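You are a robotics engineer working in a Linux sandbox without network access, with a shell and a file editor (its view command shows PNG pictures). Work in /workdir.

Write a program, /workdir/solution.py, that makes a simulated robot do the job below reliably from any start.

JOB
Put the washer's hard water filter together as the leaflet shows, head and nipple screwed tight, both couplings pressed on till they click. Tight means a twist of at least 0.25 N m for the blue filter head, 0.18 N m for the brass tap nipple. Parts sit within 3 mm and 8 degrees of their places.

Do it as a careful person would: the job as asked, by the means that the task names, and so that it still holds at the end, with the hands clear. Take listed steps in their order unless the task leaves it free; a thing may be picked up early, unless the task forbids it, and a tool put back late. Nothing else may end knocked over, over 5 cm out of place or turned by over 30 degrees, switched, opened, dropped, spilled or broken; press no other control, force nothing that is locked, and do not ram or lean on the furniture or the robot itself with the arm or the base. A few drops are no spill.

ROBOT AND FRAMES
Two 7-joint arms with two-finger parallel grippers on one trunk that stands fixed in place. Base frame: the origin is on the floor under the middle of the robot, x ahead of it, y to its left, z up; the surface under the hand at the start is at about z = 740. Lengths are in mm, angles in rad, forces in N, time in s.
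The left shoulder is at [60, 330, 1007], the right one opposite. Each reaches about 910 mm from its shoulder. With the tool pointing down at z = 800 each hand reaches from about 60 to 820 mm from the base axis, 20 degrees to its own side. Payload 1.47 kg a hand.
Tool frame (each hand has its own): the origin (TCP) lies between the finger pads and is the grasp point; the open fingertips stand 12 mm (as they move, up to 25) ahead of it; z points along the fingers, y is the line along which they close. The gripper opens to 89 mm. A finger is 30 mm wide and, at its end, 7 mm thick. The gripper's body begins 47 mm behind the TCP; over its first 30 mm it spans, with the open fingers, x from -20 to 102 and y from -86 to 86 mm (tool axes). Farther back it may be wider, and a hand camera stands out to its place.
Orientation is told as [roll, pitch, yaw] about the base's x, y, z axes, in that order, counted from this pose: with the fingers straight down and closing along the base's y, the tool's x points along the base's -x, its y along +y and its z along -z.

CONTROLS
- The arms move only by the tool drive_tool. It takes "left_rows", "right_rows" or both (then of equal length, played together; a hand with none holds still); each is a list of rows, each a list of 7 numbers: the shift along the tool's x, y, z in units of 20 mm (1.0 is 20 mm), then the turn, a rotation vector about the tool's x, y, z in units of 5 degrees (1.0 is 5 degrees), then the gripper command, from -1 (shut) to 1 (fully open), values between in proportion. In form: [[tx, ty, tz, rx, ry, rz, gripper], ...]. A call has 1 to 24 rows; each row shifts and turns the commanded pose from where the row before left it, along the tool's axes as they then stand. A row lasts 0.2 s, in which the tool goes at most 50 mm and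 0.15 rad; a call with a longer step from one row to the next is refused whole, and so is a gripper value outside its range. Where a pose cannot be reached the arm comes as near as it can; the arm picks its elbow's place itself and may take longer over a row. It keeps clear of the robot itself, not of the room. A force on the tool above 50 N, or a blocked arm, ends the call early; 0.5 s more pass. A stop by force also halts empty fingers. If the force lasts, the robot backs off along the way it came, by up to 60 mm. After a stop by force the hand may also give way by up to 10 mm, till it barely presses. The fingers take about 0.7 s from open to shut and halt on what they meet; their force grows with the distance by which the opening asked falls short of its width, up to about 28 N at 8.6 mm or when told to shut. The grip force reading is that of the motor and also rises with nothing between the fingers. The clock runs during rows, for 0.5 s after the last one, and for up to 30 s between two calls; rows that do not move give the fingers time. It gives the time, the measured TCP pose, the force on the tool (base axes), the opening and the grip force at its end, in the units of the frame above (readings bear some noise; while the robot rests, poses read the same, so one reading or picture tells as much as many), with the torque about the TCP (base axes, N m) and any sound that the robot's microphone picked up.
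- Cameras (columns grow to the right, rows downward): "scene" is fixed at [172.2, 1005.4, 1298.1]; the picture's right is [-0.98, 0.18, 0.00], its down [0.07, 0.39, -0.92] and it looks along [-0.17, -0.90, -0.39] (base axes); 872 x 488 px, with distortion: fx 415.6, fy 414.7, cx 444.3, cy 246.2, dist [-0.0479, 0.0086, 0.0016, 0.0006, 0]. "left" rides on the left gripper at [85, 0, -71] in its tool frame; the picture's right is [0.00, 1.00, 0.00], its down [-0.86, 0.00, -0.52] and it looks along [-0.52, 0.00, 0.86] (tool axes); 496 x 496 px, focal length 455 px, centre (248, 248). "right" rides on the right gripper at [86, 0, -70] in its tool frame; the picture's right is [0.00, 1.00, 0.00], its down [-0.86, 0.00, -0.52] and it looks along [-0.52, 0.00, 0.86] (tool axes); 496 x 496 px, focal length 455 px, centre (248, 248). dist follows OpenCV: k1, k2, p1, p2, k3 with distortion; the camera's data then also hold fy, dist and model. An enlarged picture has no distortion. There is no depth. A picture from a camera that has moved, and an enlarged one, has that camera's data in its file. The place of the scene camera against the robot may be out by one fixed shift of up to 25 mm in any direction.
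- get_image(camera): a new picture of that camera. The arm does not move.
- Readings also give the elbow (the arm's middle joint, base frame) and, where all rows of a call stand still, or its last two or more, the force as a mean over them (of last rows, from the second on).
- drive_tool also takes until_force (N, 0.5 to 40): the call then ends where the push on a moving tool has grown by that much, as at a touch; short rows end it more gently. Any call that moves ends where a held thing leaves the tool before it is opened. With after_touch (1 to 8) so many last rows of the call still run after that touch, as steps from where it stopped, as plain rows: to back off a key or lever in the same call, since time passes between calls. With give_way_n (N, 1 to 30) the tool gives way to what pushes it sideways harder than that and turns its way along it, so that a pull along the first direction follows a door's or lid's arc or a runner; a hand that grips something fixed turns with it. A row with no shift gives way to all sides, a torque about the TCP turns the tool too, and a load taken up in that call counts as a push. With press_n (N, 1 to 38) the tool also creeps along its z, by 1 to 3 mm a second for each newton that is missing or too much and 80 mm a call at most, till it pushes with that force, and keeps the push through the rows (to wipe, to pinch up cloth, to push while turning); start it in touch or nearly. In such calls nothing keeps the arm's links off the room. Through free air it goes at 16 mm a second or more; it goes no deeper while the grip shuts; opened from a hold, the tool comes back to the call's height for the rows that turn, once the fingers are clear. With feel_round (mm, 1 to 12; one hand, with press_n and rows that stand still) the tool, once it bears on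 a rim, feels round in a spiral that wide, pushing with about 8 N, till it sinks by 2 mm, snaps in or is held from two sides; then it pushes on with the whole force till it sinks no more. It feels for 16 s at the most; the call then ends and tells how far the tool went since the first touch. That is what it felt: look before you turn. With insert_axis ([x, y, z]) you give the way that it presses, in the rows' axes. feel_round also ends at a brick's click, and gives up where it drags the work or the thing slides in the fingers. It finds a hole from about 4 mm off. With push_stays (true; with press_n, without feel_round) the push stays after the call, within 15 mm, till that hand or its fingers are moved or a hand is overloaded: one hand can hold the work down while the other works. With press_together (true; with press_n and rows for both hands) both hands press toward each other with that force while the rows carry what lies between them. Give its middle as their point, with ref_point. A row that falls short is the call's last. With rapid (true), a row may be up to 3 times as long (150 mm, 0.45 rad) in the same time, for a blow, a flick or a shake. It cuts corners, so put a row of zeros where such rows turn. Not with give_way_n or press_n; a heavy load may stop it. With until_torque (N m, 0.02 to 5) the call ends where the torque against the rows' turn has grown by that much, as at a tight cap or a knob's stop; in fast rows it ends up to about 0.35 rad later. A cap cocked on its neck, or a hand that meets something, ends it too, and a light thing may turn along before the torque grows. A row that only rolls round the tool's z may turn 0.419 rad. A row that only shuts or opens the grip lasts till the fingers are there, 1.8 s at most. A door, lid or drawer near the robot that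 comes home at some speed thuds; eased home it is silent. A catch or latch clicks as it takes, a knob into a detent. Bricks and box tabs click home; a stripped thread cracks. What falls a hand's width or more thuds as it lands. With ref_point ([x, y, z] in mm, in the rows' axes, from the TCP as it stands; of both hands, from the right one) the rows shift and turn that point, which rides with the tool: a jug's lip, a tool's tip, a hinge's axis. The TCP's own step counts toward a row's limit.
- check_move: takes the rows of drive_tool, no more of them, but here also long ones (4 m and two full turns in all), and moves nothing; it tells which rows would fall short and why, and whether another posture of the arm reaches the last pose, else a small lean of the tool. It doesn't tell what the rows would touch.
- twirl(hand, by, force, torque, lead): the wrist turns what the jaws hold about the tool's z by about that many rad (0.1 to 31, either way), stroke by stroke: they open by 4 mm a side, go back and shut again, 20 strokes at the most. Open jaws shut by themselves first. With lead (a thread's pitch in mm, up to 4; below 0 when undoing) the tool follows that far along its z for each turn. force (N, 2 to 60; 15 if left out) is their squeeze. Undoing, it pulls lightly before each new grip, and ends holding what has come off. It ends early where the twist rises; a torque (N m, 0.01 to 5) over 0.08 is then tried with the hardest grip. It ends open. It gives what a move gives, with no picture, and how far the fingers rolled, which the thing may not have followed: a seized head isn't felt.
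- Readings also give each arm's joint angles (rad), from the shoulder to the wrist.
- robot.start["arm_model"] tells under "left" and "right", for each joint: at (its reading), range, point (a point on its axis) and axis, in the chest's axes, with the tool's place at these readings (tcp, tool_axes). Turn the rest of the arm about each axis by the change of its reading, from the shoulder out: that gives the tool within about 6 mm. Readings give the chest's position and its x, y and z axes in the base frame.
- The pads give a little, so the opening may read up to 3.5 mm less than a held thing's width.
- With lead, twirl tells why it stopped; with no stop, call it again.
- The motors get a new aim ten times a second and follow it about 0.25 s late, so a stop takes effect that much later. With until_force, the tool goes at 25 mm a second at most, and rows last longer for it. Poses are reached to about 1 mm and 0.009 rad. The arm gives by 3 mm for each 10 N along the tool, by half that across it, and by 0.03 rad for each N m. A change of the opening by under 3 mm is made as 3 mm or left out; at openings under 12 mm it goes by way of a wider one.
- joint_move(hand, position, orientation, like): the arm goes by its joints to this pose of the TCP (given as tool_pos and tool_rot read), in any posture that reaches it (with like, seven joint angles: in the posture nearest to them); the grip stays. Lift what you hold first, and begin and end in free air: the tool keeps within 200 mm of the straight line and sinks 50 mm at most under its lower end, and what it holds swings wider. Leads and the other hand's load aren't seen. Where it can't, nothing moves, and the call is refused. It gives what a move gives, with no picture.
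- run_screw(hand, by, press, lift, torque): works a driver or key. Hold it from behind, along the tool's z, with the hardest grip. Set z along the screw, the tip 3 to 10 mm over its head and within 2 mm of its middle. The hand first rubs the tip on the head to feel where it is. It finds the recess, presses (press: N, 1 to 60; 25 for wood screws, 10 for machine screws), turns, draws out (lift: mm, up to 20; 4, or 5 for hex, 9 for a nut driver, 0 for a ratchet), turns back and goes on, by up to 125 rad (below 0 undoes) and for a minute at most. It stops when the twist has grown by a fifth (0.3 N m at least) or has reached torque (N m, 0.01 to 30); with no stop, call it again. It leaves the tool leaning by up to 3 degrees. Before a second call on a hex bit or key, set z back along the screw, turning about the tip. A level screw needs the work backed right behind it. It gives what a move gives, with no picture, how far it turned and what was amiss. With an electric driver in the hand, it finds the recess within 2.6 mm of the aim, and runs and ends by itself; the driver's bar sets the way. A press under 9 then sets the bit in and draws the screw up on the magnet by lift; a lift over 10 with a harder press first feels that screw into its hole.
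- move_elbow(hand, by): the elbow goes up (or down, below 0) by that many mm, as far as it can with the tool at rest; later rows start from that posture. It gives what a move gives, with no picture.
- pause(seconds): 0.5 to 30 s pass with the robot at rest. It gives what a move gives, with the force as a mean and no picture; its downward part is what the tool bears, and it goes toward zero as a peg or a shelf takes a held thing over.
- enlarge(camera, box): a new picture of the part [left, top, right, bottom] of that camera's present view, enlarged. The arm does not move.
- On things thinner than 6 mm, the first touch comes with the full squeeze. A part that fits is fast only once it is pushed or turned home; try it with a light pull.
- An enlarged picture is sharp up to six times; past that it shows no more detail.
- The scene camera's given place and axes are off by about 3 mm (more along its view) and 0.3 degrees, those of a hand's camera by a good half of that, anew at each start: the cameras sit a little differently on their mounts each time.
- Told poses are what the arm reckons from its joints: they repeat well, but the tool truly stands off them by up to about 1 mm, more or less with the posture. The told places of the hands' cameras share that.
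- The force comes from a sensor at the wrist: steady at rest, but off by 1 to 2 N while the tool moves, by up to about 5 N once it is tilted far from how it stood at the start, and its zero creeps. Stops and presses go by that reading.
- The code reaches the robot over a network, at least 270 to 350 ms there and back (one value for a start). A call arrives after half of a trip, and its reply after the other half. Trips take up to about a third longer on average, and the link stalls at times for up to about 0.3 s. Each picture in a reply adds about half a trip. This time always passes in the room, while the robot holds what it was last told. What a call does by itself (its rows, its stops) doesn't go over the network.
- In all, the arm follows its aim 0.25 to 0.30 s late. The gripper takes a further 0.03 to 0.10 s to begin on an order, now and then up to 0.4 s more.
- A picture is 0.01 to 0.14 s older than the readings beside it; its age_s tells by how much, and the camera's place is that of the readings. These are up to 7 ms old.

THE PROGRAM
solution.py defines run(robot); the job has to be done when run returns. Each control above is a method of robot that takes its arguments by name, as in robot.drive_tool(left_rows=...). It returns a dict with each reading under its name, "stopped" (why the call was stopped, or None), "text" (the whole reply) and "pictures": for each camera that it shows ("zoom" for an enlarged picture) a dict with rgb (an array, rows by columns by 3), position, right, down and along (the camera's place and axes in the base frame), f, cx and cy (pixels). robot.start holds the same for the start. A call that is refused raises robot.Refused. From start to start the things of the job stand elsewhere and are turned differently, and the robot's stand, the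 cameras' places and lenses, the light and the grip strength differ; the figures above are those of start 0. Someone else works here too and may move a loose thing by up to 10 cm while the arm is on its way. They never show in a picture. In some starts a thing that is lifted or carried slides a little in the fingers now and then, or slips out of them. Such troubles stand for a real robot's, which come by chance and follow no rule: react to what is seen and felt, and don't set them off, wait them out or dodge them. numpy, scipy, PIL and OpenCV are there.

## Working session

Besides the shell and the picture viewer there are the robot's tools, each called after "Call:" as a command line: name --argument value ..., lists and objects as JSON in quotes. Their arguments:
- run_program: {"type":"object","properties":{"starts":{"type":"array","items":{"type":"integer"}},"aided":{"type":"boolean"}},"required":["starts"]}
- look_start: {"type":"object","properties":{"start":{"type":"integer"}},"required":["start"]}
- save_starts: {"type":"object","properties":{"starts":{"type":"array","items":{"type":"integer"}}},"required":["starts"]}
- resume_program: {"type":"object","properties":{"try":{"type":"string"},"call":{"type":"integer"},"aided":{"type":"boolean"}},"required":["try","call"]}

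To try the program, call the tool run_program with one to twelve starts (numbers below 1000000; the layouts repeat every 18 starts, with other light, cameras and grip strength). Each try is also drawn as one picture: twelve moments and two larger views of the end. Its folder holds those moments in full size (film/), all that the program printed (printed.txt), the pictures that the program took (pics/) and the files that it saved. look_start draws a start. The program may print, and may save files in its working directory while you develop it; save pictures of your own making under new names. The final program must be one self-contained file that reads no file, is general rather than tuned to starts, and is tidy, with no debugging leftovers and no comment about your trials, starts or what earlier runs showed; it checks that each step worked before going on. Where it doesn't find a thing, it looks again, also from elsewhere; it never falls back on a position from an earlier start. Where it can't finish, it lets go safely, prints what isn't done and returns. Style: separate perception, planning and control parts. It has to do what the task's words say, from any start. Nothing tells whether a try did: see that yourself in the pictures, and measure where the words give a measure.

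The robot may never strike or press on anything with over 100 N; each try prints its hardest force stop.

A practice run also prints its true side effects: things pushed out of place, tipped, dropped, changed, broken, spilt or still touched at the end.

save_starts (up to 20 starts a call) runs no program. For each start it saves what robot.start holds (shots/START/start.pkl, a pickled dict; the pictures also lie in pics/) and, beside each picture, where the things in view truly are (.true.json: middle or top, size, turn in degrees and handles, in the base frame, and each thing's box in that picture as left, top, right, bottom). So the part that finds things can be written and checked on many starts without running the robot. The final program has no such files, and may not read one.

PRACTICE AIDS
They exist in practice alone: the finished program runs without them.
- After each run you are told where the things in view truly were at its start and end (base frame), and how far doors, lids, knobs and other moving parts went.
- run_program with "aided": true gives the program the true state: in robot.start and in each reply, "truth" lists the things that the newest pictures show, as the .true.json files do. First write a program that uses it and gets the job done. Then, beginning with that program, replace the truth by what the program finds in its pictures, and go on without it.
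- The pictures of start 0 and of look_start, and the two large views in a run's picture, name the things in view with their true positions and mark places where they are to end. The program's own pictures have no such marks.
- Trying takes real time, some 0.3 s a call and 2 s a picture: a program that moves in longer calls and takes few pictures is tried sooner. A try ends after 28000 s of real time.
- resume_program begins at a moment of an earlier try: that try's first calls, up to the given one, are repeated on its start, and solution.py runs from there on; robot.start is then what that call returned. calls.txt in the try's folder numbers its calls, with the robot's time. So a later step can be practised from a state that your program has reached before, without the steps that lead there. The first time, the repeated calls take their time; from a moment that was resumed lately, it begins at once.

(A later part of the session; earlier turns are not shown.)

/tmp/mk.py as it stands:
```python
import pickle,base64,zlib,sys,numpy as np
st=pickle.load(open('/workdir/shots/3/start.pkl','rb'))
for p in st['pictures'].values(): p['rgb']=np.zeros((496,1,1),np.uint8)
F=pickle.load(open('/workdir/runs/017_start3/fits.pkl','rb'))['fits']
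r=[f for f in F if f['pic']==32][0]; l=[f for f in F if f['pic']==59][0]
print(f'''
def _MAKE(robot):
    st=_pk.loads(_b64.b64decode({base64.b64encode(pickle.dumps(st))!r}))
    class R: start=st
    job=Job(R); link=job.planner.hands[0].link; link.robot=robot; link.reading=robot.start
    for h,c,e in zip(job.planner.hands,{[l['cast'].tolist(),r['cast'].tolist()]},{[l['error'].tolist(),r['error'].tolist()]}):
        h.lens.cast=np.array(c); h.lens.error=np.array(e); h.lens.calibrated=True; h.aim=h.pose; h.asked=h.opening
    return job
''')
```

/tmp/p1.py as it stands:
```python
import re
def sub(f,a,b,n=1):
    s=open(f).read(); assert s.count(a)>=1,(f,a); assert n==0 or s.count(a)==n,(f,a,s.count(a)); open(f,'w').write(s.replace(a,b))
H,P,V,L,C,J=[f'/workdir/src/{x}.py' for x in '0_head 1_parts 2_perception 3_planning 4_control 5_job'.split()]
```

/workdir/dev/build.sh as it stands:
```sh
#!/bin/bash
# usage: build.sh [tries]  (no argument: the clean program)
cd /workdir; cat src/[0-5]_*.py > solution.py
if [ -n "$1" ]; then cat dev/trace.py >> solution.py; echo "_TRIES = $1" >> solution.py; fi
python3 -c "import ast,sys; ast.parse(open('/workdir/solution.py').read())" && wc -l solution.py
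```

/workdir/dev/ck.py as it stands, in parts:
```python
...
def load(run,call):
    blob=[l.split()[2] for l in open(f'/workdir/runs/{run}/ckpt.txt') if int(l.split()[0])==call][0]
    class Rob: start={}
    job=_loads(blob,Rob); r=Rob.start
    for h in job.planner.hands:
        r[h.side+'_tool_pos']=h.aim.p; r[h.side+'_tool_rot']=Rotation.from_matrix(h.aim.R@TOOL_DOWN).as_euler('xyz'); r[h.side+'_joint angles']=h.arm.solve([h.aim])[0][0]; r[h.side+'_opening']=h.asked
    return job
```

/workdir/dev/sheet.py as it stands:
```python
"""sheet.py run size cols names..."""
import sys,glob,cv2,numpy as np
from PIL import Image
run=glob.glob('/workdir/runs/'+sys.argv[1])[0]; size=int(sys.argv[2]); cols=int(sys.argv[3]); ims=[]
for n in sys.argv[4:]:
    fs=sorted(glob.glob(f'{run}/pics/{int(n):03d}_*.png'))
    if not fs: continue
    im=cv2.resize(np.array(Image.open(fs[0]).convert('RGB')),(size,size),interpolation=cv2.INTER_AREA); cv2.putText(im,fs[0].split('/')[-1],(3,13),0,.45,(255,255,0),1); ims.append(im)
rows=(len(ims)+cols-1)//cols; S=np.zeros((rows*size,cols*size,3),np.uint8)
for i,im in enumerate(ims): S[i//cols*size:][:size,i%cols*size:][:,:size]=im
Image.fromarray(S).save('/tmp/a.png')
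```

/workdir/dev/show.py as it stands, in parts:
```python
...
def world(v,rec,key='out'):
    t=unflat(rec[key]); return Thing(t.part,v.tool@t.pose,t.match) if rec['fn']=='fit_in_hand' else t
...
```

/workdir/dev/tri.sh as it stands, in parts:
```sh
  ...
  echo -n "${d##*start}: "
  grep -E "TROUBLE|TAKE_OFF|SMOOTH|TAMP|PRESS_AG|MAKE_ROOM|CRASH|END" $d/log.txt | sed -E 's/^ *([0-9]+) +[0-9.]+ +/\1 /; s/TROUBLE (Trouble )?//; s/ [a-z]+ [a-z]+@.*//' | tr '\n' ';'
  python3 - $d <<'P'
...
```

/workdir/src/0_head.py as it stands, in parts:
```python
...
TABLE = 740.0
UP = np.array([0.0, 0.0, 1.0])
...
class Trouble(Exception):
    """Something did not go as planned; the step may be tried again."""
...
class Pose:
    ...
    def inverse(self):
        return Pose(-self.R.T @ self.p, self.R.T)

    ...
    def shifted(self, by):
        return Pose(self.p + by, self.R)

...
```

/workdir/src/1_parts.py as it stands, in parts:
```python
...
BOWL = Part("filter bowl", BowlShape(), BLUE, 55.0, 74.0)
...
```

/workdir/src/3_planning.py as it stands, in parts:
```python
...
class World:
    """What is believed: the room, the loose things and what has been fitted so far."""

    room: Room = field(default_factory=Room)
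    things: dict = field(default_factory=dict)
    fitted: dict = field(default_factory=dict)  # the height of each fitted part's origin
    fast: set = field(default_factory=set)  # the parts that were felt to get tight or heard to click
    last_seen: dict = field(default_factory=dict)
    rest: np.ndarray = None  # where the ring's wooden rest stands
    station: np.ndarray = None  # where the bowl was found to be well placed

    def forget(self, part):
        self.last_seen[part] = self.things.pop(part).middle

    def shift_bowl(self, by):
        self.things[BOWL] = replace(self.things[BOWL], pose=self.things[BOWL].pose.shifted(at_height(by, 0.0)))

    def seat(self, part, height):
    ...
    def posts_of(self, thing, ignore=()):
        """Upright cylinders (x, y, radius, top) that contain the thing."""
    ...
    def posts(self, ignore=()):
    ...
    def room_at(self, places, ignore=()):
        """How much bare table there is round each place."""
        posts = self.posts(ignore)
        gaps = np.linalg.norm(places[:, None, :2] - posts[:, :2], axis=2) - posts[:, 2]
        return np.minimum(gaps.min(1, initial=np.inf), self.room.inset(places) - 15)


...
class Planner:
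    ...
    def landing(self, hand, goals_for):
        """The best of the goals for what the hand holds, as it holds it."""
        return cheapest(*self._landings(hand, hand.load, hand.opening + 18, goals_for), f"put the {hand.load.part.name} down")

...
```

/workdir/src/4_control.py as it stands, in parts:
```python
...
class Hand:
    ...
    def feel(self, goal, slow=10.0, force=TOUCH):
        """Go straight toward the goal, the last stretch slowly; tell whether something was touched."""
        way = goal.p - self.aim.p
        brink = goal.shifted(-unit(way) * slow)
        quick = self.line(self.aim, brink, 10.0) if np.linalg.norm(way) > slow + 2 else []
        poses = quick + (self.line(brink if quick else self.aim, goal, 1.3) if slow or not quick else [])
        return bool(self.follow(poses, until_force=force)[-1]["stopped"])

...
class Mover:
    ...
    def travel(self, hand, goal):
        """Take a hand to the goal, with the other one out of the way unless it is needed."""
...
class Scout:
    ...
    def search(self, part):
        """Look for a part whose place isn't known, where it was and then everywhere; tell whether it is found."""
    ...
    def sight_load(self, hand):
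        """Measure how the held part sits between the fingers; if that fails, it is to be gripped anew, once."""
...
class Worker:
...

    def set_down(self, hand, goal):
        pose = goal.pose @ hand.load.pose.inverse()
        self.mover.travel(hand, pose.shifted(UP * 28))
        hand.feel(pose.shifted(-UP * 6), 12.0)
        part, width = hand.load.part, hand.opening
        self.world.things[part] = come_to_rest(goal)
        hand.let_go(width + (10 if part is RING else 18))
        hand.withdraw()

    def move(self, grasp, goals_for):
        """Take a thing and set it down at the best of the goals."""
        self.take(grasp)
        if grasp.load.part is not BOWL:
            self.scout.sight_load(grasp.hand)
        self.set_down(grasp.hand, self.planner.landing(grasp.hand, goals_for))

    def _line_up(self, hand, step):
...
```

Call:
run_program --starts '[1,2,4,7,9,12]' --aided true

```text
start 1: the program ran to its end; ended at 820 s after 406 calls; force stops 0; side effects: none; picture: runs/048_start1/film.png
truly, at the start (base frame, mm): clear filter bowl middle [410.0, -29.0, 791.0], turned 119.0 degrees; steel strainer middle [657.0, -140.0, 746.0], turned -144.0 degrees; white pleated cartridge middle [466.0, 210.0, 758.0], turned -83.0 degrees; green divider middle [405.0, -309.0, 746.0], turned -61.0 degrees; orange descaler cartridge middle [448.0, 105.0, 753.0], turned 14.0 degrees; black sealing ring middle [554.0, 54.0, 755.0], turned -90.0 degrees; red screen washer middle [561.0, -92.0, 747.0], turned -81.0 degrees; blue filter head middle [521.0, -156.0, 755.0], turned -173.0 degrees; brass tap nipple middle [390.0, -167.0, 754.0], turned -122.0 degrees; yellow hose coupling middle [489.0, -326.0, 752.0], turned -106.0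 degrees; grey hose coupling middle [615.0, -241.0, 752.0], turned -144.0 degrees; wooden ring rest middle [554.0, 54.0, 746.0], turned -90.0 degrees
truly, at the end (base frame, mm): clear filter bowl middle [445.0, -24.0, 791.0], turned 75.0 degrees; white pleated cartridge middle [440.0, -44.0, 782.0], turned -78.0 degrees; green divider middle [440.0, -44.0, 806.0], turned -90.0 degrees; orange descaler cartridge middle [440.0, -44.0, 825.0], turned 17.0 degrees; black sealing ring middle [441.0, -44.0, 828.0], turned -90.0 degrees; blue filter head middle [440.0, -43.0, 846.0], turned -146.0 degrees; brass tap nipple middle [390.0, -167.0, 754.0], turned -122.0 degrees; yellow hose coupling middle [489.0, -326.0, 752.0], turned -106.0 degrees; grey hose coupling middle [615.0, -241.0, 752.0], turned -144.0 degrees
Trying again: the steel strainer does not show clearly in the hand.
Trying again: stop.
Giving up: too many tries.
Not fitted: screen washer, tap nipple, yellow coupling, grey coupling.

start 2: the program ran to its end; ended at 2100 s after 967 calls; force stops 0; side effects: none; picture: runs/048_start2/film.png
truly, at the start (base frame, mm): clear filter bowl middle [487.0, -245.0, 791.0], turned -97.0 degrees; steel strainer middle [621.0, -31.0, 746.0], turned 12.0 degrees; white pleated cartridge middle [395.0, 6.0, 758.0], turned 134.0 degrees; green divider middle [518.0, 36.0, 746.0], turned 99.0 degrees; orange descaler cartridge middle [634.0, 185.0, 753.0], turned 106.0 degrees; black sealing ring middle [610.0, 77.0, 755.0], turned -82.0 degrees; red screen washer middle [549.0, -69.0, 747.0], turned -42.0 degrees; blue filter head middle [678.0, -250.0, 755.0], turned -15.0 degrees; brass tap nipple middle [679.0, -73.0, 754.0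], turned 85.0 degrees; yellow hose coupling middle [501.0, -346.0, 752.0], turned 24.0 degrees; grey hose coupling middle [394.0, -89.0, 752.0], turned 152.0 degrees; wooden ring rest middle [610.0, 77.0, 746.0], turned -82.0 degrees; white guide roller middle [640.0, 420.0, 748.0], turned -90.0 degrees
truly, at the end (base frame, mm): clear filter bowl middle [444.0, 139.0, 791.0], turned 76.0 degrees; steel strainer middle [439.0, 119.0, 758.0], turned 118.0 degrees; white pleated cartridge middle [439.0, 119.0, 782.0], turned 139.0 degrees; green divider middle [439.0, 120.0, 806.0], turned 51.0 degrees; orange descaler cartridge middle [439.0, 120.0, 825.0], turned 108.0 degrees; black sealing ring middle [439.0, 119.0, 828.0], turned -80.0 degrees; red screen washer middle [549.0, -69.0, 747.0], turned -42.0 degrees; blue filter head middle [439.0, 120.0, 846.0], turned -145.0 degrees; brass tap nipple middle [679.0, -73.0, 754.0], turned 85.0 degrees; yellow hose coupling middle [501.0, -346.0, 752.0], turned 24.0 degrees; grey hose coupling middle [394.0, -89.0, 752.0], turned 152.0 degrees
Trying again: the filter bowl is not where it was.
Trying again: the fingers missed the steel strainer.
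Trying again: the steel strainer is not where it was.
Trying again: the steel strainer does not go into its seat.
While clearing up: the steel strainer has slipped.
Trying again: the steel strainer has slipped.
Trying again: the steel strainer does not go into its seat.
Trying again: the green divider is nowhere to be seen.
Trying again: the green divider is nowhere to be seen.
Trying again: stop.
Giving up: too many tries.
Not fitted: screen washer, tap nipple, yellow coupling, grey coupling.

start 4: the program ran to its end; ended at 746 s after 350 calls; force stops 0; side effects: none; picture: runs/048_start4/film.png
truly, at the start (base frame, mm): clear filter bowl middle [603.0, -294.0, 791.0], turned -89.0 degrees; steel strainer middle [609.0, -168.0, 746.0], turned 10.0 degrees; white pleated cartridge middle [487.0, -291.0, 758.0], turned -59.0 degrees; green divider middle [670.0, -219.0, 746.0], turned -1.0 degrees; orange descaler cartridge middle [504.0, -207.0, 753.0], turned 176.0 degrees; black sealing ring middle [652.0, -2.0, 755.0], turned -69.0 degrees; red screen washer middle [693.0, -492.0, 747.0], turned 164.0 degrees; blue filter head middle [510.0, -437.0, 755.0], turned 42.0 degrees; brass tap nipple middle [755.0, -292.0, 754.0], turned -52.0 degrees; yellow hose coupling middle [476.0, -42.0, 752.0], turned 95.0 degrees; grey hose coupling middle [517.0, -141.0, 752.0], turned -164.0 degrees; wooden ring rest middle [652.0, -2.0, 746.0], turned -69.0 degrees
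truly, at the end (base frame, mm): clear filter bowl middle [523.0, 77.0, 791.0], turned 73.0 degrees; steel strainer middle [517.0, 58.0, 758.0], turned 127.0 degrees; white pleated cartridge middle [517.0, 58.0, 782.0], turned -64.0 degrees; green divider middle [517.0, 58.0, 806.0], turned -175.0 degrees; orange descaler cartridge middle [517.0, 58.0, 825.0], turned 177.0 degrees; black sealing ring middle [517.0, 58.0, 828.0], turned -67.0 degrees; blue filter head middle [517.0, 58.0, 846.0], turned 155.0 degrees; brass tap nipple middle [755.0, -292.0, 754.0], turned -52.0 degrees; yellow hose coupling middle [476.0, -42.0, 752.0], turned 95.0 degrees; grey hose coupling middle [517.0, -141.0, 752.0], turned -164.0 degrees
Trying again: the filter head is not where it was.
Trying again: stop.
Giving up: too many tries.
Not fitted: screen washer, tap nipple, yellow coupling, grey coupling.

start 7: the program ran to its end; ended at 707 s after 352 calls; force stops 0; side effects: none; picture: runs/048_start7/film.png
truly, at the start (base frame, mm): clear filter bowl middle [551.0, -101.0, 791.0], turned 41.0 degrees; steel strainer middle [428.0, -184.0, 746.0], turned 60.0 degrees; white pleated cartridge middle [589.0, 191.0, 758.0], turned -177.0 degrees; green divider middle [382.0, 59.0, 746.0], turned -66.0 degrees; orange descaler cartridge middle [669.0, -173.0, 753.0], turned 135.0 degrees; black sealing ring middle [717.0, 7.0, 755.0], turned -120.0 degrees; red screen washer middle [373.0, -126.0, 747.0], turned 120.0 degrees; blue filter head middle [537.0, 30.0, 755.0], turned 124.0 degrees; brass tap nipple middle [748.0, -89.0, 754.0], turned 107.0 degrees; yellow hose coupling middle [558.0, -245.0, 752.0], turned 148.0 degrees; grey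 hose coupling middle [549.0, -403.0, 752.0], turned 104.0 degrees
truly, at the end (base frame, mm): clear filter bowl middle [483.0, 2.0, 791.0], turned 73.0 degrees; steel strainer middle [476.0, -17.0, 758.0], turned 73.0 degrees; white pleated cartridge middle [477.0, -17.0, 782.0], turned -178.0 degrees; green divider middle [477.0, -17.0, 806.0], turned -71.0 degrees; orange descaler cartridge middle [477.0, -17.0, 825.0], turned 134.0 degrees; black sealing ring middle [477.0, -17.0, 828.0], turned -121.0 degrees; red screen washer middle [373.0, -126.0, 747.0], turned 120.0 degrees; blue filter head middle [477.0, -17.0, 846.0], turned -95.0 degrees; brass tap nipple middle [748.0, -89.0, 754.0], turned 107.0 degrees; yellow hose coupling middle [558.0, -245.0, 752.0], turned 148.0 degrees; grey hose coupling middle [549.0, -403.0, 752.0], turned 104.0 degrees
capsize steel strainer no clear way for the left hand
capsize green divider no clear way for the right hand
Trying again: stop.
Giving up: too many tries.
Not fitted: screen washer, tap nipple, yellow coupling, grey coupling.

start 9: the program ran to its end; ended at 765 s after 357 calls; force stops 0; side effects: none; picture: runs/048_start9/film.png
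truly, at the start (base frame, mm): clear filter bowl middle [473.0, -362.0, 791.0], turned 57.0 degrees; steel strainer middle [448.0, 104.0, 746.0], turned 106.0 degrees; white pleated cartridge middle [400.0, -25.0, 758.0], turned 108.0 degrees; green divider middle [521.0, -232.0, 746.0], turned -121.0 degrees; orange descaler cartridge middle [585.0, 201.0, 753.0], turned -41.0 degrees; black sealing ring middle [607.0, 67.0, 755.0], turned -74.0 degrees; red screen washer middle [454.0, 16.0, 747.0], turned -67.0 degrees; blue filter head middle [615.0, -146.0, 755.0], turned 11.0 degrees; brass tap nipple middle [543.0, -75.0, 754.0], turned 125.0 degrees; yellow hose coupling middle [407.0, -156.0, 752.0], turned 172.0 degrees; grey hose coupling middle [527.0, -170.0, 752.0], turned -109.0 degrees; wooden ring rest middle [607.0, 67.0, 746.0], turned -74.0 degrees
truly, at the end (base frame, mm): clear filter bowl middle [384.0, 195.0, 791.0], turned 74.0 degrees; steel strainer middle [379.0, 176.0, 758.0], turned 115.0 degrees; white pleated cartridge middle [380.0, 176.0, 782.0], turned 108.0 degrees; green divider middle [379.0, 176.0, 806.0], turned 32.0 degrees; orange descaler cartridge middle [379.0, 176.0, 825.0], turned -47.0 degrees; black sealing ring middle [379.0, 175.0, 828.0], turned -75.0 degrees; red screen washer middle [454.0, 16.0, 747.0], turned -67.0 degrees; blue filter head middle [379.0, 176.0, 846.0], turned 162.0 degrees; brass tap nipple middle [543.0, -75.0, 754.0], turned 125.0 degrees; yellow hose coupling middle [407.0, -156.0, 752.0], turned 172.0 degrees; grey hose coupling middle [527.0, -170.0, 752.0], turned -109.0 degrees
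capsize steel strainer the fingers missed the steel strainer
Trying again: the steel strainer is not where it was.
Trying again: no clear way for the left hand.
Trying again: stop.
Giving up: too many tries.
Not fitted: screen washer, tap nipple, yellow coupling, grey coupling.

start 12: the program ran to its end; ended at 660 s after 308 calls; force stops 0; side effects: none; picture: runs/048_start12/film.png
truly, at the start (base frame, mm): clear filter bowl middle [508.0, -300.0, 791.0], turned 99.0 degrees; steel strainer middle [556.0, 55.0, 746.0], turned -25.0 degrees; white pleated cartridge middle [455.0, 23.0, 758.0], turned 173.0 degrees; green divider middle [439.0, -47.0, 746.0], turned -24.0 degrees; orange descaler cartridge middle [659.0, -246.0, 753.0], turned 178.0 degrees; black sealing ring middle [558.0, -87.0, 755.0], turned -94.0 degrees; red screen washer middle [376.0, -409.0, 747.0], turned -71.0 degrees; blue filter head middle [488.0, -448.0, 755.0], turned -47.0 degrees; brass tap nipple middle [609.0, -510.0, 754.0], turned 134.0 degrees; yellow hose coupling middle [519.0, -174.0, 752.0], turned 111.0 degrees; grey hose coupling middle [433.0, -114.0, 752.0], turned -65.0 degrees; wooden ring rest middle [558.0, -87.0, 746.0], turned -94.0 degrees; leaflet middle [810.0, -171.0, 873.0], turned -90.0 degrees
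truly, at the end (base frame, mm): clear filter bowl middle [442.0, 162.0, 791.0], turned 75.0 degrees; steel strainer middle [437.0, 143.0, 758.0], turned -164.0 degrees; white pleated cartridge middle [437.0, 143.0, 782.0], turned 169.0 degrees; green divider middle [437.0, 143.0, 806.0], turned -42.0 degrees; orange descaler cartridge middle [437.0, 144.0, 825.0], turned 178.0 degrees; black sealing ring middle [437.0, 144.0, 828.0], turned -83.0 degrees; red screen washer middle [376.0, -409.0, 747.0], turned -71.0 degrees; blue filter head middle [437.0, 143.0, 846.0], turned -55.0 degrees; brass tap nipple middle [609.0, -510.0, 754.0], turned 134.0 degrees; yellow hose coupling middle [519.0, -174.0, 752.0], turned 111.0 degrees; grey hose coupling middle [433.0, -114.0, 752.0], turned -65.0 degrees
capsize filter head 
Trying again: stop.
Giving up: too many tries.
Not fitted: screen washer, tap nipple, yellow coupling, grey coupling.
```

```bash
cd /workdir; cat /tmp/mv.txt; grep -v "^ *[0-9]* *[0-9.]*     [LR] " runs/048_start2/log.txt | grep -v -E "REFUSED|STATION|fit_landmark|paint p|ribs" | awk '$1>25 && $1<345' | sed -E 's/moved \[[^]]*\] //; s/^ *([0-9]+) +[0-9.]+ +/\1 /' | cut -c1-130 | head -90
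```

```text
10 grey coupling at [ 632. -464.  752.] t100 h-20 wall 28 near 300 back 1368 gap 318
15 screen washer at [ 537. -307.  747.] t0 h0 wall 190 near 210 back 233 gap 6
16 tap nipple at [ 317. -456.  754.] t92 h17 wall 37 near 84 back 1683 gap 175
failed 3 of 792 575s
30 recheck p17 steel strainer m0.79 at [618.5 -29.8 746. ] tilt 0.0 h-0 err [-2.5  1.2 -0. ] true tilt 0
34 SET_DOWN left steel strainer@[500.  160.  757.9] t102 h-120
39 TAKE right green divider cost 28.2
43 recheck p18 green divider m0.82 at [517.6  35.6 746. ] tilt 0.0 h-0 err [-0.4 -0.4 -0. ] true tilt 0
47 SET_DOWN right green divider@[500.   20.  757.9] t102 h-60
54 TAKE right filter head cost 27.0
57 recheck p19 filter head m0.78 at [ 677.1 -248.9  755.5] tilt 0.0 h-0 err [-0.9  1.1  0.5] true tilt 0
61 SET_DOWN right filter head@[ 620.  -340.   767.5] t102 h-90
69 FIT steel strainer
74 identify p21 steel strainer m0.76 at [517.  155.9 746. ] tilt 180.0 h-0 err [ 1.  -3.1 -0. ] true tilt 180
74 TAKE right filter bowl cost 6.6
78 recheck p22 filter bowl m0.62 at [ 490.1 -225.3  791. ] tilt 0.0 h-98 err [ 0.7 -0.1  0. ] true tilt 0 yaw -97.0
82 SET_DOWN right filter bowl@[480. -20. 791.] t0 h75
90 recheck p23 filter bowl m0.48 at [478.3 -29.7 791. ] tilt 0.0 h75 err [0.5 4.6 0. ] true tilt 10 yaw 75.0
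90 TROUBLE Trouble the filter bowl is not where it was
90 MAKE_SAFE
90 FIT steel strainer
93 identify p25 filter bowl m0.52 at [475.8 -38.3 791. ] tilt 0.0 h73 err [-2. -4.  0.] true tilt 10 yaw 75.0
97 identify p27 filter bowl m0.52 at [477.9 -44.1 791. ] tilt 0.0 h71 err [ 0.1 -9.8  0. ] true tilt 10 yaw 75.0
102 identify p29 filter bowl m0.53 at [475.8 -37.7 791. ] tilt 0.0 h72 err [-2.  -3.4  0. ] true tilt 10 yaw 75.0
103 identify p30 filter bowl m0.43 at [ 572.4 -278.   791. ] tilt 0.0 h-30 err [  94.5 -243.7    0. ] true tilt 10 yaw 75.0
107 identify p32 filter bowl m0.46 at [ 571.6 -303.1  791. ] tilt 0.0 h-0 err [  93.8 -268.8    0. ] true tilt 10 yaw 75.0
110 identify p34 filter bowl m0.40 at [ 591.4 -294.1  791. ] tilt 0.0 h-14 err [ 113.6 -259.8    0. ] true tilt 10 yaw 75.0
112 recheck p35 filter bowl m0.51 at [476.3 -38.7 791. ] tilt 0.0 h73 err [-1.6 -4.4  0. ] true tilt 10 yaw 75.0
119 CALIBRATED 0.13 [-0.2 -0.7  0.4] [ 0.6 -0.9 -0.3]
119 TAKE left steel strainer cost 11.8
123 recheck p40 steel strainer m0.72 at [518.4 158.3 746. ] tilt 180.0 h0 err [ 2.4 -0.7 -0. ] true tilt 180
126 TROUBLE Trouble the fingers missed the steel strainer
126 MAKE_SAFE
128 FIT steel strainer
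128 MAKE_ROOM steel strainer
128 TAKE right steel strainer cost 12.8
133 recheck p41 steel strainer m0.00 at [518.6 158.1 746. ] tilt 180.0 h0 err [ 16.6 -59.9  -0. ] true tilt 180
133 TROUBLE Trouble the steel strainer is not where it was
133 MAKE_SAFE
135 FIT steel strainer
140 identify p43 steel strainer m0.78 at [502.2 215.6 746. ] tilt 180.0 h-0 err [ 0.2 -2.4 -0. ] true tilt 180
140 TAKE left steel strainer cost 12.1
143 recheck p44 steel strainer m0.70 at [503.9 217.5 746. ] tilt 180.0 h0 err [ 1.9 -0.5 -0. ] true tilt 180
148 fit_in_hand p45 steel strainer m0.49 at [503.5 217.6 779.8] tilt 179.7 h60 err [-0.5  0.6  5.8] true tilt 178
148 SET_DOWN left steel strainer@[500.  180.  759.9] t74 h-120
161 recheck p46 filter bowl m0.50 at [473.8 -38.2 791. ] tilt 0.0 h78 err [-4.1 -3.9  0. ] true tilt 10 yaw 75.0
168 CALIBRATED 0.08 [ 2.4 -0.9 -0.8] [ 1.2 -0.9 -1.5]
168 TAKE left steel strainer cost 2.3
171 recheck p51 steel strainer m0.84 at [505.3 190.9 746. ] tilt 0.0 h-0 err [-1.7  0.9 -0. ] true tilt 0
175 SEAT left steel strainer
178 fit_in_hand p53 steel strainer m0.43 at [475.4 -43.4 910.2] tilt 0.1 h-27 err [-0.6  2.6  0.2] true tilt 0
188 fit_in_hand p55 steel strainer m0.38 at [474.2 -44.8 910.3] tilt 0.2 h-27 err [-0.8  0.2 -1.7] true tilt 5
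197 fit_in_hand p57 steel strainer m0.40 at [474.3 -45.3 910.1] tilt 0.2 h-27 err [-0.7 -0.3 -1.9] true tilt 3
206 fit_in_hand p59 steel strainer m0.40 at [474.6 -43.4 909.5] tilt 0.2 h-27 err [-0.4  0.6 -2.5] true tilt 3
215 fit_in_hand p61 steel strainer m0.39 at [476.  -42.8 909.9] tilt 0.2 h-27 err [-1.   0.2 -2.1] true tilt 3
224 fit_in_hand p63 steel strainer m0.40 at [473.7 -44.3 909.4] tilt 0.2 h-27 err [-0.3  0.7 -2.6] true tilt 3
233 fit_in_hand p65 steel strainer m0.39 at [473.9 -41.8 910.5] tilt 0.2 h-27 err [-1.1  0.2 -2.5] true tilt 2
243 fit_in_hand p67 steel strainer m0.39 at [474.7 -42.  910.1] tilt 0.2 h-27 err [-0.3  0.  -2.9] true tilt 3
250 TROUBLE Trouble the steel strainer does not go into its seat
250 MAKE_SAFE
251 SET_DOWN left steel strainer@[500. 160. 746.] t0 h-150
252 TROUBLE Trouble the steel strainer has slipped
252 FIT steel strainer
252 SET_DOWN left steel strainer@[500. 160. 746.] t0 h-150
253 TROUBLE Trouble the steel strainer has slipped
253 MAKE_SAFE
255 FIT steel strainer
259 identify p69 steel strainer m0.84 at [500.1 149.4 746. ] tilt 0.0 h0 err [-1.9 -0.6 -0. ] true tilt 0
259 TAKE right steel strainer cost 0.4
263 recheck p70 steel strainer m0.58 at [502.1 149.6 746. ] tilt 0.0 h0 err [ 0.1 -0.4 -0. ] true tilt 0
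267 SEAT right steel strainer
270 fit_in_hand p72 steel strainer m0.40 at [475.  -42.1 906.6] tilt 0.3 h3 err [-0.   0.9 -3.4] true tilt 0
279 fit_in_hand p74 steel strainer m0.42 at [473.3 -41.1 910.1] tilt 0.2 h3 err [-0.7  0.9 -2.9] true tilt 0
288 fit_in_hand p76 steel strainer m0.42 at [474.4 -41.3 910.2] tilt 0.2 h3 err [-0.6  0.7 -2.8] true tilt 0
297 fit_in_hand p78 steel strainer m0.40 at [475.  -41.4 910.6] tilt 0.2 h3 err [-0.   0.6 -3.4] true tilt 0
306 fit_in_hand p80 steel strainer m0.40 at [473.7 -42.8 910.2] tilt 0.2 h3 err [-0.3  0.2 -2.8] true tilt 0
315 fit_in_hand p82 steel strainer m0.41 at [473.6 -40.6 909.8] tilt 0.2 h3 err [-0.4  0.4 -3.2] true tilt 0
324 fit_in_hand p84 steel strainer m0.41 at [476.1 -40.8 910.2] tilt 0.2 h3 err [ 0.1  0.2 -2.8] true tilt 0
334 fit_in_hand p86 steel strainer m0.42 at [473.7 -41.  910.3] tilt 0.2 h3 err [-0.3  0.  -2.7] true tilt 0
340 TROUBLE Trouble the steel strainer does not go into its seat
340 MAKE_SAFE
341 SET_DOWN right steel strainer@[ 600. -260.  746.] t0 h0
```

```bash
cd /workdir; awk '$1>=79 && $1<=87' runs/048_start2/log.txt | cut -c1-150; cat > /tmp/q3.py <<'E'
import glob,re,numpy as np,collections
D=collections.defaultdict(list)
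for f in sorted(glob.glob('runs/039_*/log.txt')+glob.glob('runs/04[018]_*/log.txt')):
    L=open(f).read().split('\n')
    for i,l in enumerate(L):
        if 'SET_DOWN' in l:
            name=re.search(r'SET_DOWN \w+ (.*)@',l).group(1); prev=None
            for m in L[i+1:i+30]:
                if 'TROUBLE' in m: break
                z=re.search(r'[LR] (joint|rows\d+ g\d+ f3.5) \[[-\d.]+, [-\d.]+, ([\d.]+)\]',m)
                if z and z.group(1)=='joint': prev=float(z.group(2))
                elif z:
                    if prev: D[name].append((round(float(z.group(2))-(prev-28),1),f[5:8]+f[14:17],l.split()[0]))
                    break
for n,v in D.items(): v=sorted(v); print(n,len(v),'min',v[0][0],'med',v[len(v)//2][0],'top',v[-4:])
E
python3 /tmp/q3.py
```

```text
  79  180.9     R rows1 g79 [490.5, -225.6, 896.2] h-14 l0 F [-0.3, 0.4, 0.2] T [-0.06, -0.05, 0.02] o 79.1 
  80  184.9     R rows10 g79 f5 [490.1, -225.3, 835.4] h-14 l0 F [0.0, 0.1, 0.2] T [-0.03, 0.0, 0.01] o 79.1 
  81  186.4     R rows1 g44 [490.2, -225.3, 835.7] h-14 l0 F [0.1, 0.2, 0.7] T [-0.05, 0.01, 0.0] o 54.5 
  82  187.8     R rows3 g44 [490.0, -225.5, 863.9] h-14 l0 F [0.1, 0.3, -1.0] T [-0.03, 0.02, 0.01] o 54.5 
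  82  187.8 SET_DOWN right filter bowl@[480. -20. 791.] t0 h75
  83  191.9     R joint [479.8, -19.9, 875.1] h159 l0 dq0.04 F [0.4, 0.1, -1.2] T [-0.03, 0.07, 0.01] o 54.5 
  84  193.1     R joint [480.0, -20.1, 863.7] h159 l0 dq0.04 F [-0.4, 0.0, -1.5] T [-0.03, -0.06, 0.02] o 54.5 
  85  195.1     R rows13 g44 f3.5 [480.6, -20.1, 847.4] h159 l0 F [0.3, 0.0, 0.5] T [-0.04, -0.04, 0.01] o 54.5 stopped in row 4 (
  86  196.4     R rows1 g72 [480.5, -20.1, 847.3] h159 l0 F [-0.1, 0.0, 0.0] T [-0.03, -0.01, 0.02] o 72.9 
  87  198.7     R rows7 g72 [480.0, -19.5, 922.4] h159 l0 F [0.3, 0.0, 0.5] T [-0.01, 0.04, 0.01] o 72.9 
filter bowl 48 min -0.9 med 0.0 top [(0.9, '039221', '36'), (1.7, '039220', '34'), (1.8, '041237', '36'), (11.7, '0482/l', '82')]
tap nipple 46 min -1.6 med 0.5 top [(1.3, '041246', '296'), (2.3, '039223', '350'), (2.4, '039220', '245'), (2.6, '041237', '281')]
yellow coupling 55 min -2.1 med -0.4 top [(0.9, '040232', '340'), (1.0, '041243', '330'), (2.4, '039220', '307'), (7.9, '040232', '446')]
grey coupling 53 min -2.9 med -0.1 top [(1.2, '040234', '384'), (1.2, '041245', '372'), (1.9, '041242', '372'), (2.0, '040233', '354')]
sealing ring 1 min 5.1 med 5.1 top [(5.1, '039215', '215')]
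white cartridge 1 min 1.2 med 1.2 top [(1.2, '039223', '181')]
steel strainer 11 min -4.0 med 0.7 top [(1.4, '04812/', '35'), (2.1, '0482/l', '34'), (2.3, '0481/l', '35'), (2.4, '0484/l', '32')]
green divider 9 min 0.4 med 1.8 top [(3.2, '04812/', '53'), (3.3, '0481/l', '49'), (5.3, '0481/l', '204'), (14.3, '0484/l', '47')]
filter head 32 min -6.4 med -1.8 top [(2.2, '0489/l', '59'), (2.6, '0484/l', '266'), (9.8, '0481/l', '64'), (10.3, '0484/l', '66')]
```

```bash
cd /workdir; cat > /tmp/e3.py <<'E'
exec(open('/tmp/p1.py').read())
sub(C,'''    def set_down(self, hand, goal):
        pose = goal.pose @ hand.load.pose.inverse()
        self.mover.travel(hand, pose.shifted(UP * 28))
        hand.feel(pose.shifted(-UP * 6), 12.0)
''','''    def set_down(self, hand, goal, leeway=np.inf):
        """Lower the load till it touches, which it may do too soon by the leeway, and let go."""
        pose = goal.pose @ hand.load.pose.inverse()
        self.mover.travel(hand, pose.shifted(UP * 28))
        hand.feel(pose.shifted(-UP * 6), 12.0)
        if hand.pose.p[2] > pose.p[2] + leeway:
            self.world.uneven += [(*post[:2], post[2] + 20, TABLE) for post in self.world.posts_of(goal)]
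            raise Trouble(f"the {goal.part.name} met something where it was to stand")
''')
sub(C,'''        if grasp.load.part is not BOWL:
            self.scout.sight_load(grasp.hand)
        self.set_down(grasp.hand, self.planner.landing(grasp.hand, goals_for))
''','''        bowl = grasp.load.part is BOWL
        if not bowl:
            self.scout.sight_load(grasp.hand)
        self.set_down(grasp.hand, self.planner.landing(grasp.hand, goals_for), 4.0 if bowl else 15.0)
''')
sub(L,'''    last_seen: dict = field(default_factory=dict)
''','''    last_seen: dict = field(default_factory=dict)
    uneven: list = field(default_factory=list)  # posts round places where nothing more is to be set down
''')
sub(L,'''        posts = self.posts(ignore)
        gaps = np.linalg''','''        posts = np.vstack([self.posts(ignore), *self.uneven])
        gaps = np.linalg''')
E
python3 /tmp/e3.py; cat dev/mk.py; grep -n "" runs/042_start256/calls.txt | sed -n '205,232p' | cut -d: -f2 | tr '\n' ';'; cat runs/042_start256/printed.txt
```

```text
"""mk.py start done [tries] [exp.py]: build a program that resumes an untraced try after a fresh survey"""
import pickle,base64,sys,os,numpy as np
st=pickle.load(open(f'/workdir/shots/{sys.argv[1]}/start.pkl','rb'))
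for p in st['pictures'].values(): p['rgb']=np.zeros((496,1,1),np.uint8)
os.system(f'/workdir/dev/build.sh {sys.argv[3] if len(sys.argv)>3 else 12}')
open('/workdir/solution.py','a').write(f'''
def _MAKE(robot):
    st=_pk.loads(_b64.b64decode({base64.b64encode(pickle.dumps(st))!r}))
    class R: start=st
    job=Job(R); link=job.planner.hands[0].link; link.robot=robot; link.reading=robot.start
    for h in job.planner.hands: h.aim=h.pose; h.asked=min(h.opening,89)
    job.done=list(LEAFLET[:{sys.argv[2]}]); job.world.fitted={{s.part:s.home for s in job.done}}
    job.world.fast={{s.part for s in job.done if s.pitch or s.clicks}}
    sv=Scout.survey
    def survey(self):
        sv(self)
        for s in job.done: job.world.things.pop(s.part,None)
    Scout.survey=survey
    return job
'''+(open(sys.argv[4]).read() if len(sys.argv)>4 else ''))
205 437.5 s joint_move;206 437.8 s enlarge;207 439.1 s drive_tool;208 442.9 s drive_tool;209 444.2 s drive_tool;210 447.2 s drive_tool;211 449.4 s joint_move;212 450.7 s drive_tool;213 451.0 s enlarge;214 454.2 s drive_tool;215 455.8 s drive_tool;216 457.8 s joint_move;217 462.3 s joint_move;218 462.6 s get_image;219 463.3 s enlarge;220 472.6 s joint_move;Trying again: the fingers missed the screen washer.
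Trying again: the screen washer is not where it was.
Trying again: no way to handle the screen washer.
Trying again: no way to handle the screen washer.
Trying again: no way to handle the screen washer.
Trying again: no way to handle the screen washer.
Trying again: no way to handle the screen washer.
Trying again: no way to handle the screen washer.
Trying again: no way to handle the screen washer.
Trying again: no way to handle the screen washer.
Trying again: no way to handle the screen washer.
Trying again: no way to handle the screen washer.
Giving up: too many tries.
Not fitted: screen washer, tap nipple, yellow coupling, grey coupling.
```

```bash
cd /workdir; python3 dev/mk.py 256 6 12; printf '_fit=Job.fit\ndef _f(self,step):\n    if step is LEAFLET[7]: self.TRIES=0; raise Trouble("stop")\n    return _fit(self,step)\nJob.fit=_f\n' >> solution.py; python3 dev/sheet.py 2>/dev/null; ls runs/042_start256/pics | tail -12
```

```text
2417 solution.py
240_zoom.json
240_zoom.png
241_zoom.json
241_zoom.png
246_zoom.json
246_zoom.png
253_zoom.json
253_zoom.png
259_right.json
259_right.png
260_zoom.json
260_zoom.png
```

Call:
resume_program --try "042_start256" --call 216 --aided true

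```text
start 256: the program ran to its end; ended at 580 s after 68 calls; force stops 0; side effects: none; picture: runs/049_start256/film.png
truly, at the start (base frame, mm): clear filter bowl middle [603.0, -294.0, 791.0], turned -89.0 degrees; steel strainer middle [609.0, -168.0, 746.0], turned 10.0 degrees; white pleated cartridge middle [487.0, -291.0, 758.0], turned -59.0 degrees; green divider middle [670.0, -219.0, 746.0], turned -1.0 degrees; orange descaler cartridge middle [504.0, -207.0, 753.0], turned 176.0 degrees; black sealing ring middle [652.0, -2.0, 755.0], turned -69.0 degrees; red screen washer middle [693.0, -492.0, 747.0], turned 164.0 degrees; blue filter head middle [510.0, -437.0, 755.0], turned 42.0 degrees; brass tap nipple middle [755.0, -292.0, 754.0], turned -52.0 degrees; yellow hose coupling middle [476.0, -42.0, 752.0], turned 95.0 degrees; grey hose coupling middle [517.0, -141.0, 752.0], turned -164.0 degrees; wooden ring rest middle [652.0, -2.0, 746.0], turned -69.0 degrees
truly, at the end (base frame, mm): clear filter bowl middle [523.0, 76.0, 791.0], turned 71.0 degrees; steel strainer middle [516.0, 56.0, 758.0], turned -1.0 degrees; white pleated cartridge middle [516.0, 57.0, 782.0], turned -63.0 degrees; green divider middle [516.0, 57.0, 806.0], turned -3.0 degrees; black sealing ring middle [517.0, 56.0, 828.0], turned -62.0 degrees; red screen washer middle [517.0, 56.0, 857.0], turned -179.0 degrees; blue filter head middle [517.0, 57.0, 846.0], turned 30.0 degrees; brass tap nipple middle [755.0, -292.0, 754.0], turned -52.0 degrees; yellow hose coupling middle [476.0, -42.0, 752.0], turned 95.0 degrees; grey hose coupling middle [517.0, -141.0, 752.0], turned -164.0 degrees
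Trying again: stop.
Giving up: too many tries.
Not fitted: tap nipple, yellow coupling, grey coupling.
```

```bash
cd /workdir; cat > /tmp/q4.py <<'E'
import glob,re
for f in sorted(glob.glob('runs/*/log.txt')):
    L=open(f).read().split('\n'); last=-99; take=None
    for i,l in enumerate(L):
        if ' TAKE ' in l: take=l
        if 'TROUBLE' in l and ('slipped' in l or 'left the tool' in l) and take:
            n=int(l.split()[0])
            if n-last<8: continue
            last=n
            mv=[m for m in L[max(0,i-6):i] if re.search(r'     [LR] ',m)][-2:]
            zs=[re.search(r'[LR] (\w+).*?\[([-\d.]+), ([-\d.]+), ([\d.]+)\]',m).groups() for m in mv]
            name=re.search(r'TAKE \w+ (.*) cost',take).group(1)
            nxt=[m for m in L[i:i+120] if ('identify' in m or 'recheck' in m) and name in m and 'true' in m]
            res=''
            if nxt:
                g=re.search(r'at \[ *([-\d.]+) +([-\d.]+) +([-\d.]+) *\].*err \[ *([-\d.]+) +([-\d.]+) +([-\d.]+) *\] true tilt (\d+)',nxt[0])
                if g: res='-> (%.0f,%.0f,%.0f) t%s'%(*[float(g.group(k))-float(g.group(k+3)) for k in (1,2,3)],g.group(7))
            print(f[5:17].split('/')[0],name.split()[0][:6],name.split()[1][:4],' '.join(f"{z[0][:5]}({float(z[1]):.0f},{float(z[2]):.0f},{float(z[3]):.0f})" for z in zs),res)
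E
python3 /tmp/q4.py
```

```text
022_start0 orange cart rows3(394,40,805) joint(394,40,805) -> (412,59,753) t0
022_start3 sealin ring rows1(571,10,780) rows3(571,10,807) -> (571,31,755) t0
022_start3 sealin ring rows3(571,10,808) joint(360,-0,931) 
022_start5 sealin ring rows1(729,-19,780) rows3(729,-20,806) -> (760,-9,755) t0
024_start34 grey coup rows1(529,-102,785) rows3(529,-101,813) -> (527,-104,763) t0
024_start38 grey coup rows1(467,187,818) rows3(467,188,878) -> (586,113,752) t102
029_start40 filter bowl rows1(602,-274,836) rows3(602,-273,863) -> (621,-421,791) t0
029_start40 tap nipp joint(606,-225,833) -> (606,-226,754) t114
029_start41 filter bowl rows3(708,-194,864) joint(667,-107,904) -> (692,-120,791) t0
029_start48 filter head rows3(489,-447,793) joint(447,136,928) -> (574,89,755) t0
031_start103 sealin ring rows1(418,98,868) rows3(419,98,875) -> (600,179,742) t0
031_start103 sealin ring rows1(422,102,867) rows3(421,102,875) -> (600,179,742) t0
031_start103 sealin ring joint(413,98,929) rows5(413,98,928) -> (460,155,756) t149
031_start113 yellow coup joint(641,-282,798) rows1(640,-281,775) -> (640,-350,752) t102
031_start115 yellow coup joint(558,-240,835) joint(557,-237,841) -> (560,-247,752) t102
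031_start98 yellow coup rows1(623,-275,771) rows3(623,-274,799) -> (622,-287,752) t102
035_start201 grey coup rows3(587,-339,799) joint(527,-148,812) -> (492,-174,763) t0
035_start205 tap nipp rows3(743,-76,797) joint(742,-76,833) -> (750,-82,754) t114
040_start225 filter bowl rows1(462,-379,836) rows3(462,-379,866) -> (467,-383,791) t0
040_start225 yellow coup rows3(401,-163,798) joint(459,-64,835) -> (469,4,752) t102
040_start229 green divi joint(353,15,875) joint(384,77,910) -> (379,59,746) t0
040_start229 grey coup joint(519,-165,835) joint(520,-165,835) -> (502,-39,752) t102
040_start232 filter bowl rows3(574,-354,864) joint(568,-146,883) -> (591,-233,791) t0
040_start234 tap nipp rows1(458,-170,771) rows3(457,-170,799) -> (466,-180,754) t114
041_start236 sealin ring rows1(450,98,868) rows3(450,98,874) 
041_start236 grey coup rows3(387,-92,799) joint(508,-45,925) -> (510,-46,763) t0
041_start238 steel stra rows1(609,-168,770) rows3(609,-168,798) -> (609,-168,746) t0
041_start238 tap nipp rows1(602,-244,777) rows3(601,-244,805) -> (602,-244,759) t0
041_start238 yellow coup rows1(658,183,771) rows3(658,184,798) -> (651,171,752) t102
047_start9 filter bowl rows1(464,-380,836) rows3(464,-380,864) -> (586,-280,791) t0
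047_start9 filter head joint(569,-346,875) joint(570,-345,918) 
048_start2 steel stra rows6(476,-43,990) joint(502,154,802) -> (502,150,746) t0
```

```bash
cd /workdir; dev/build.sh 12
```

```text
2417 solution.py
```

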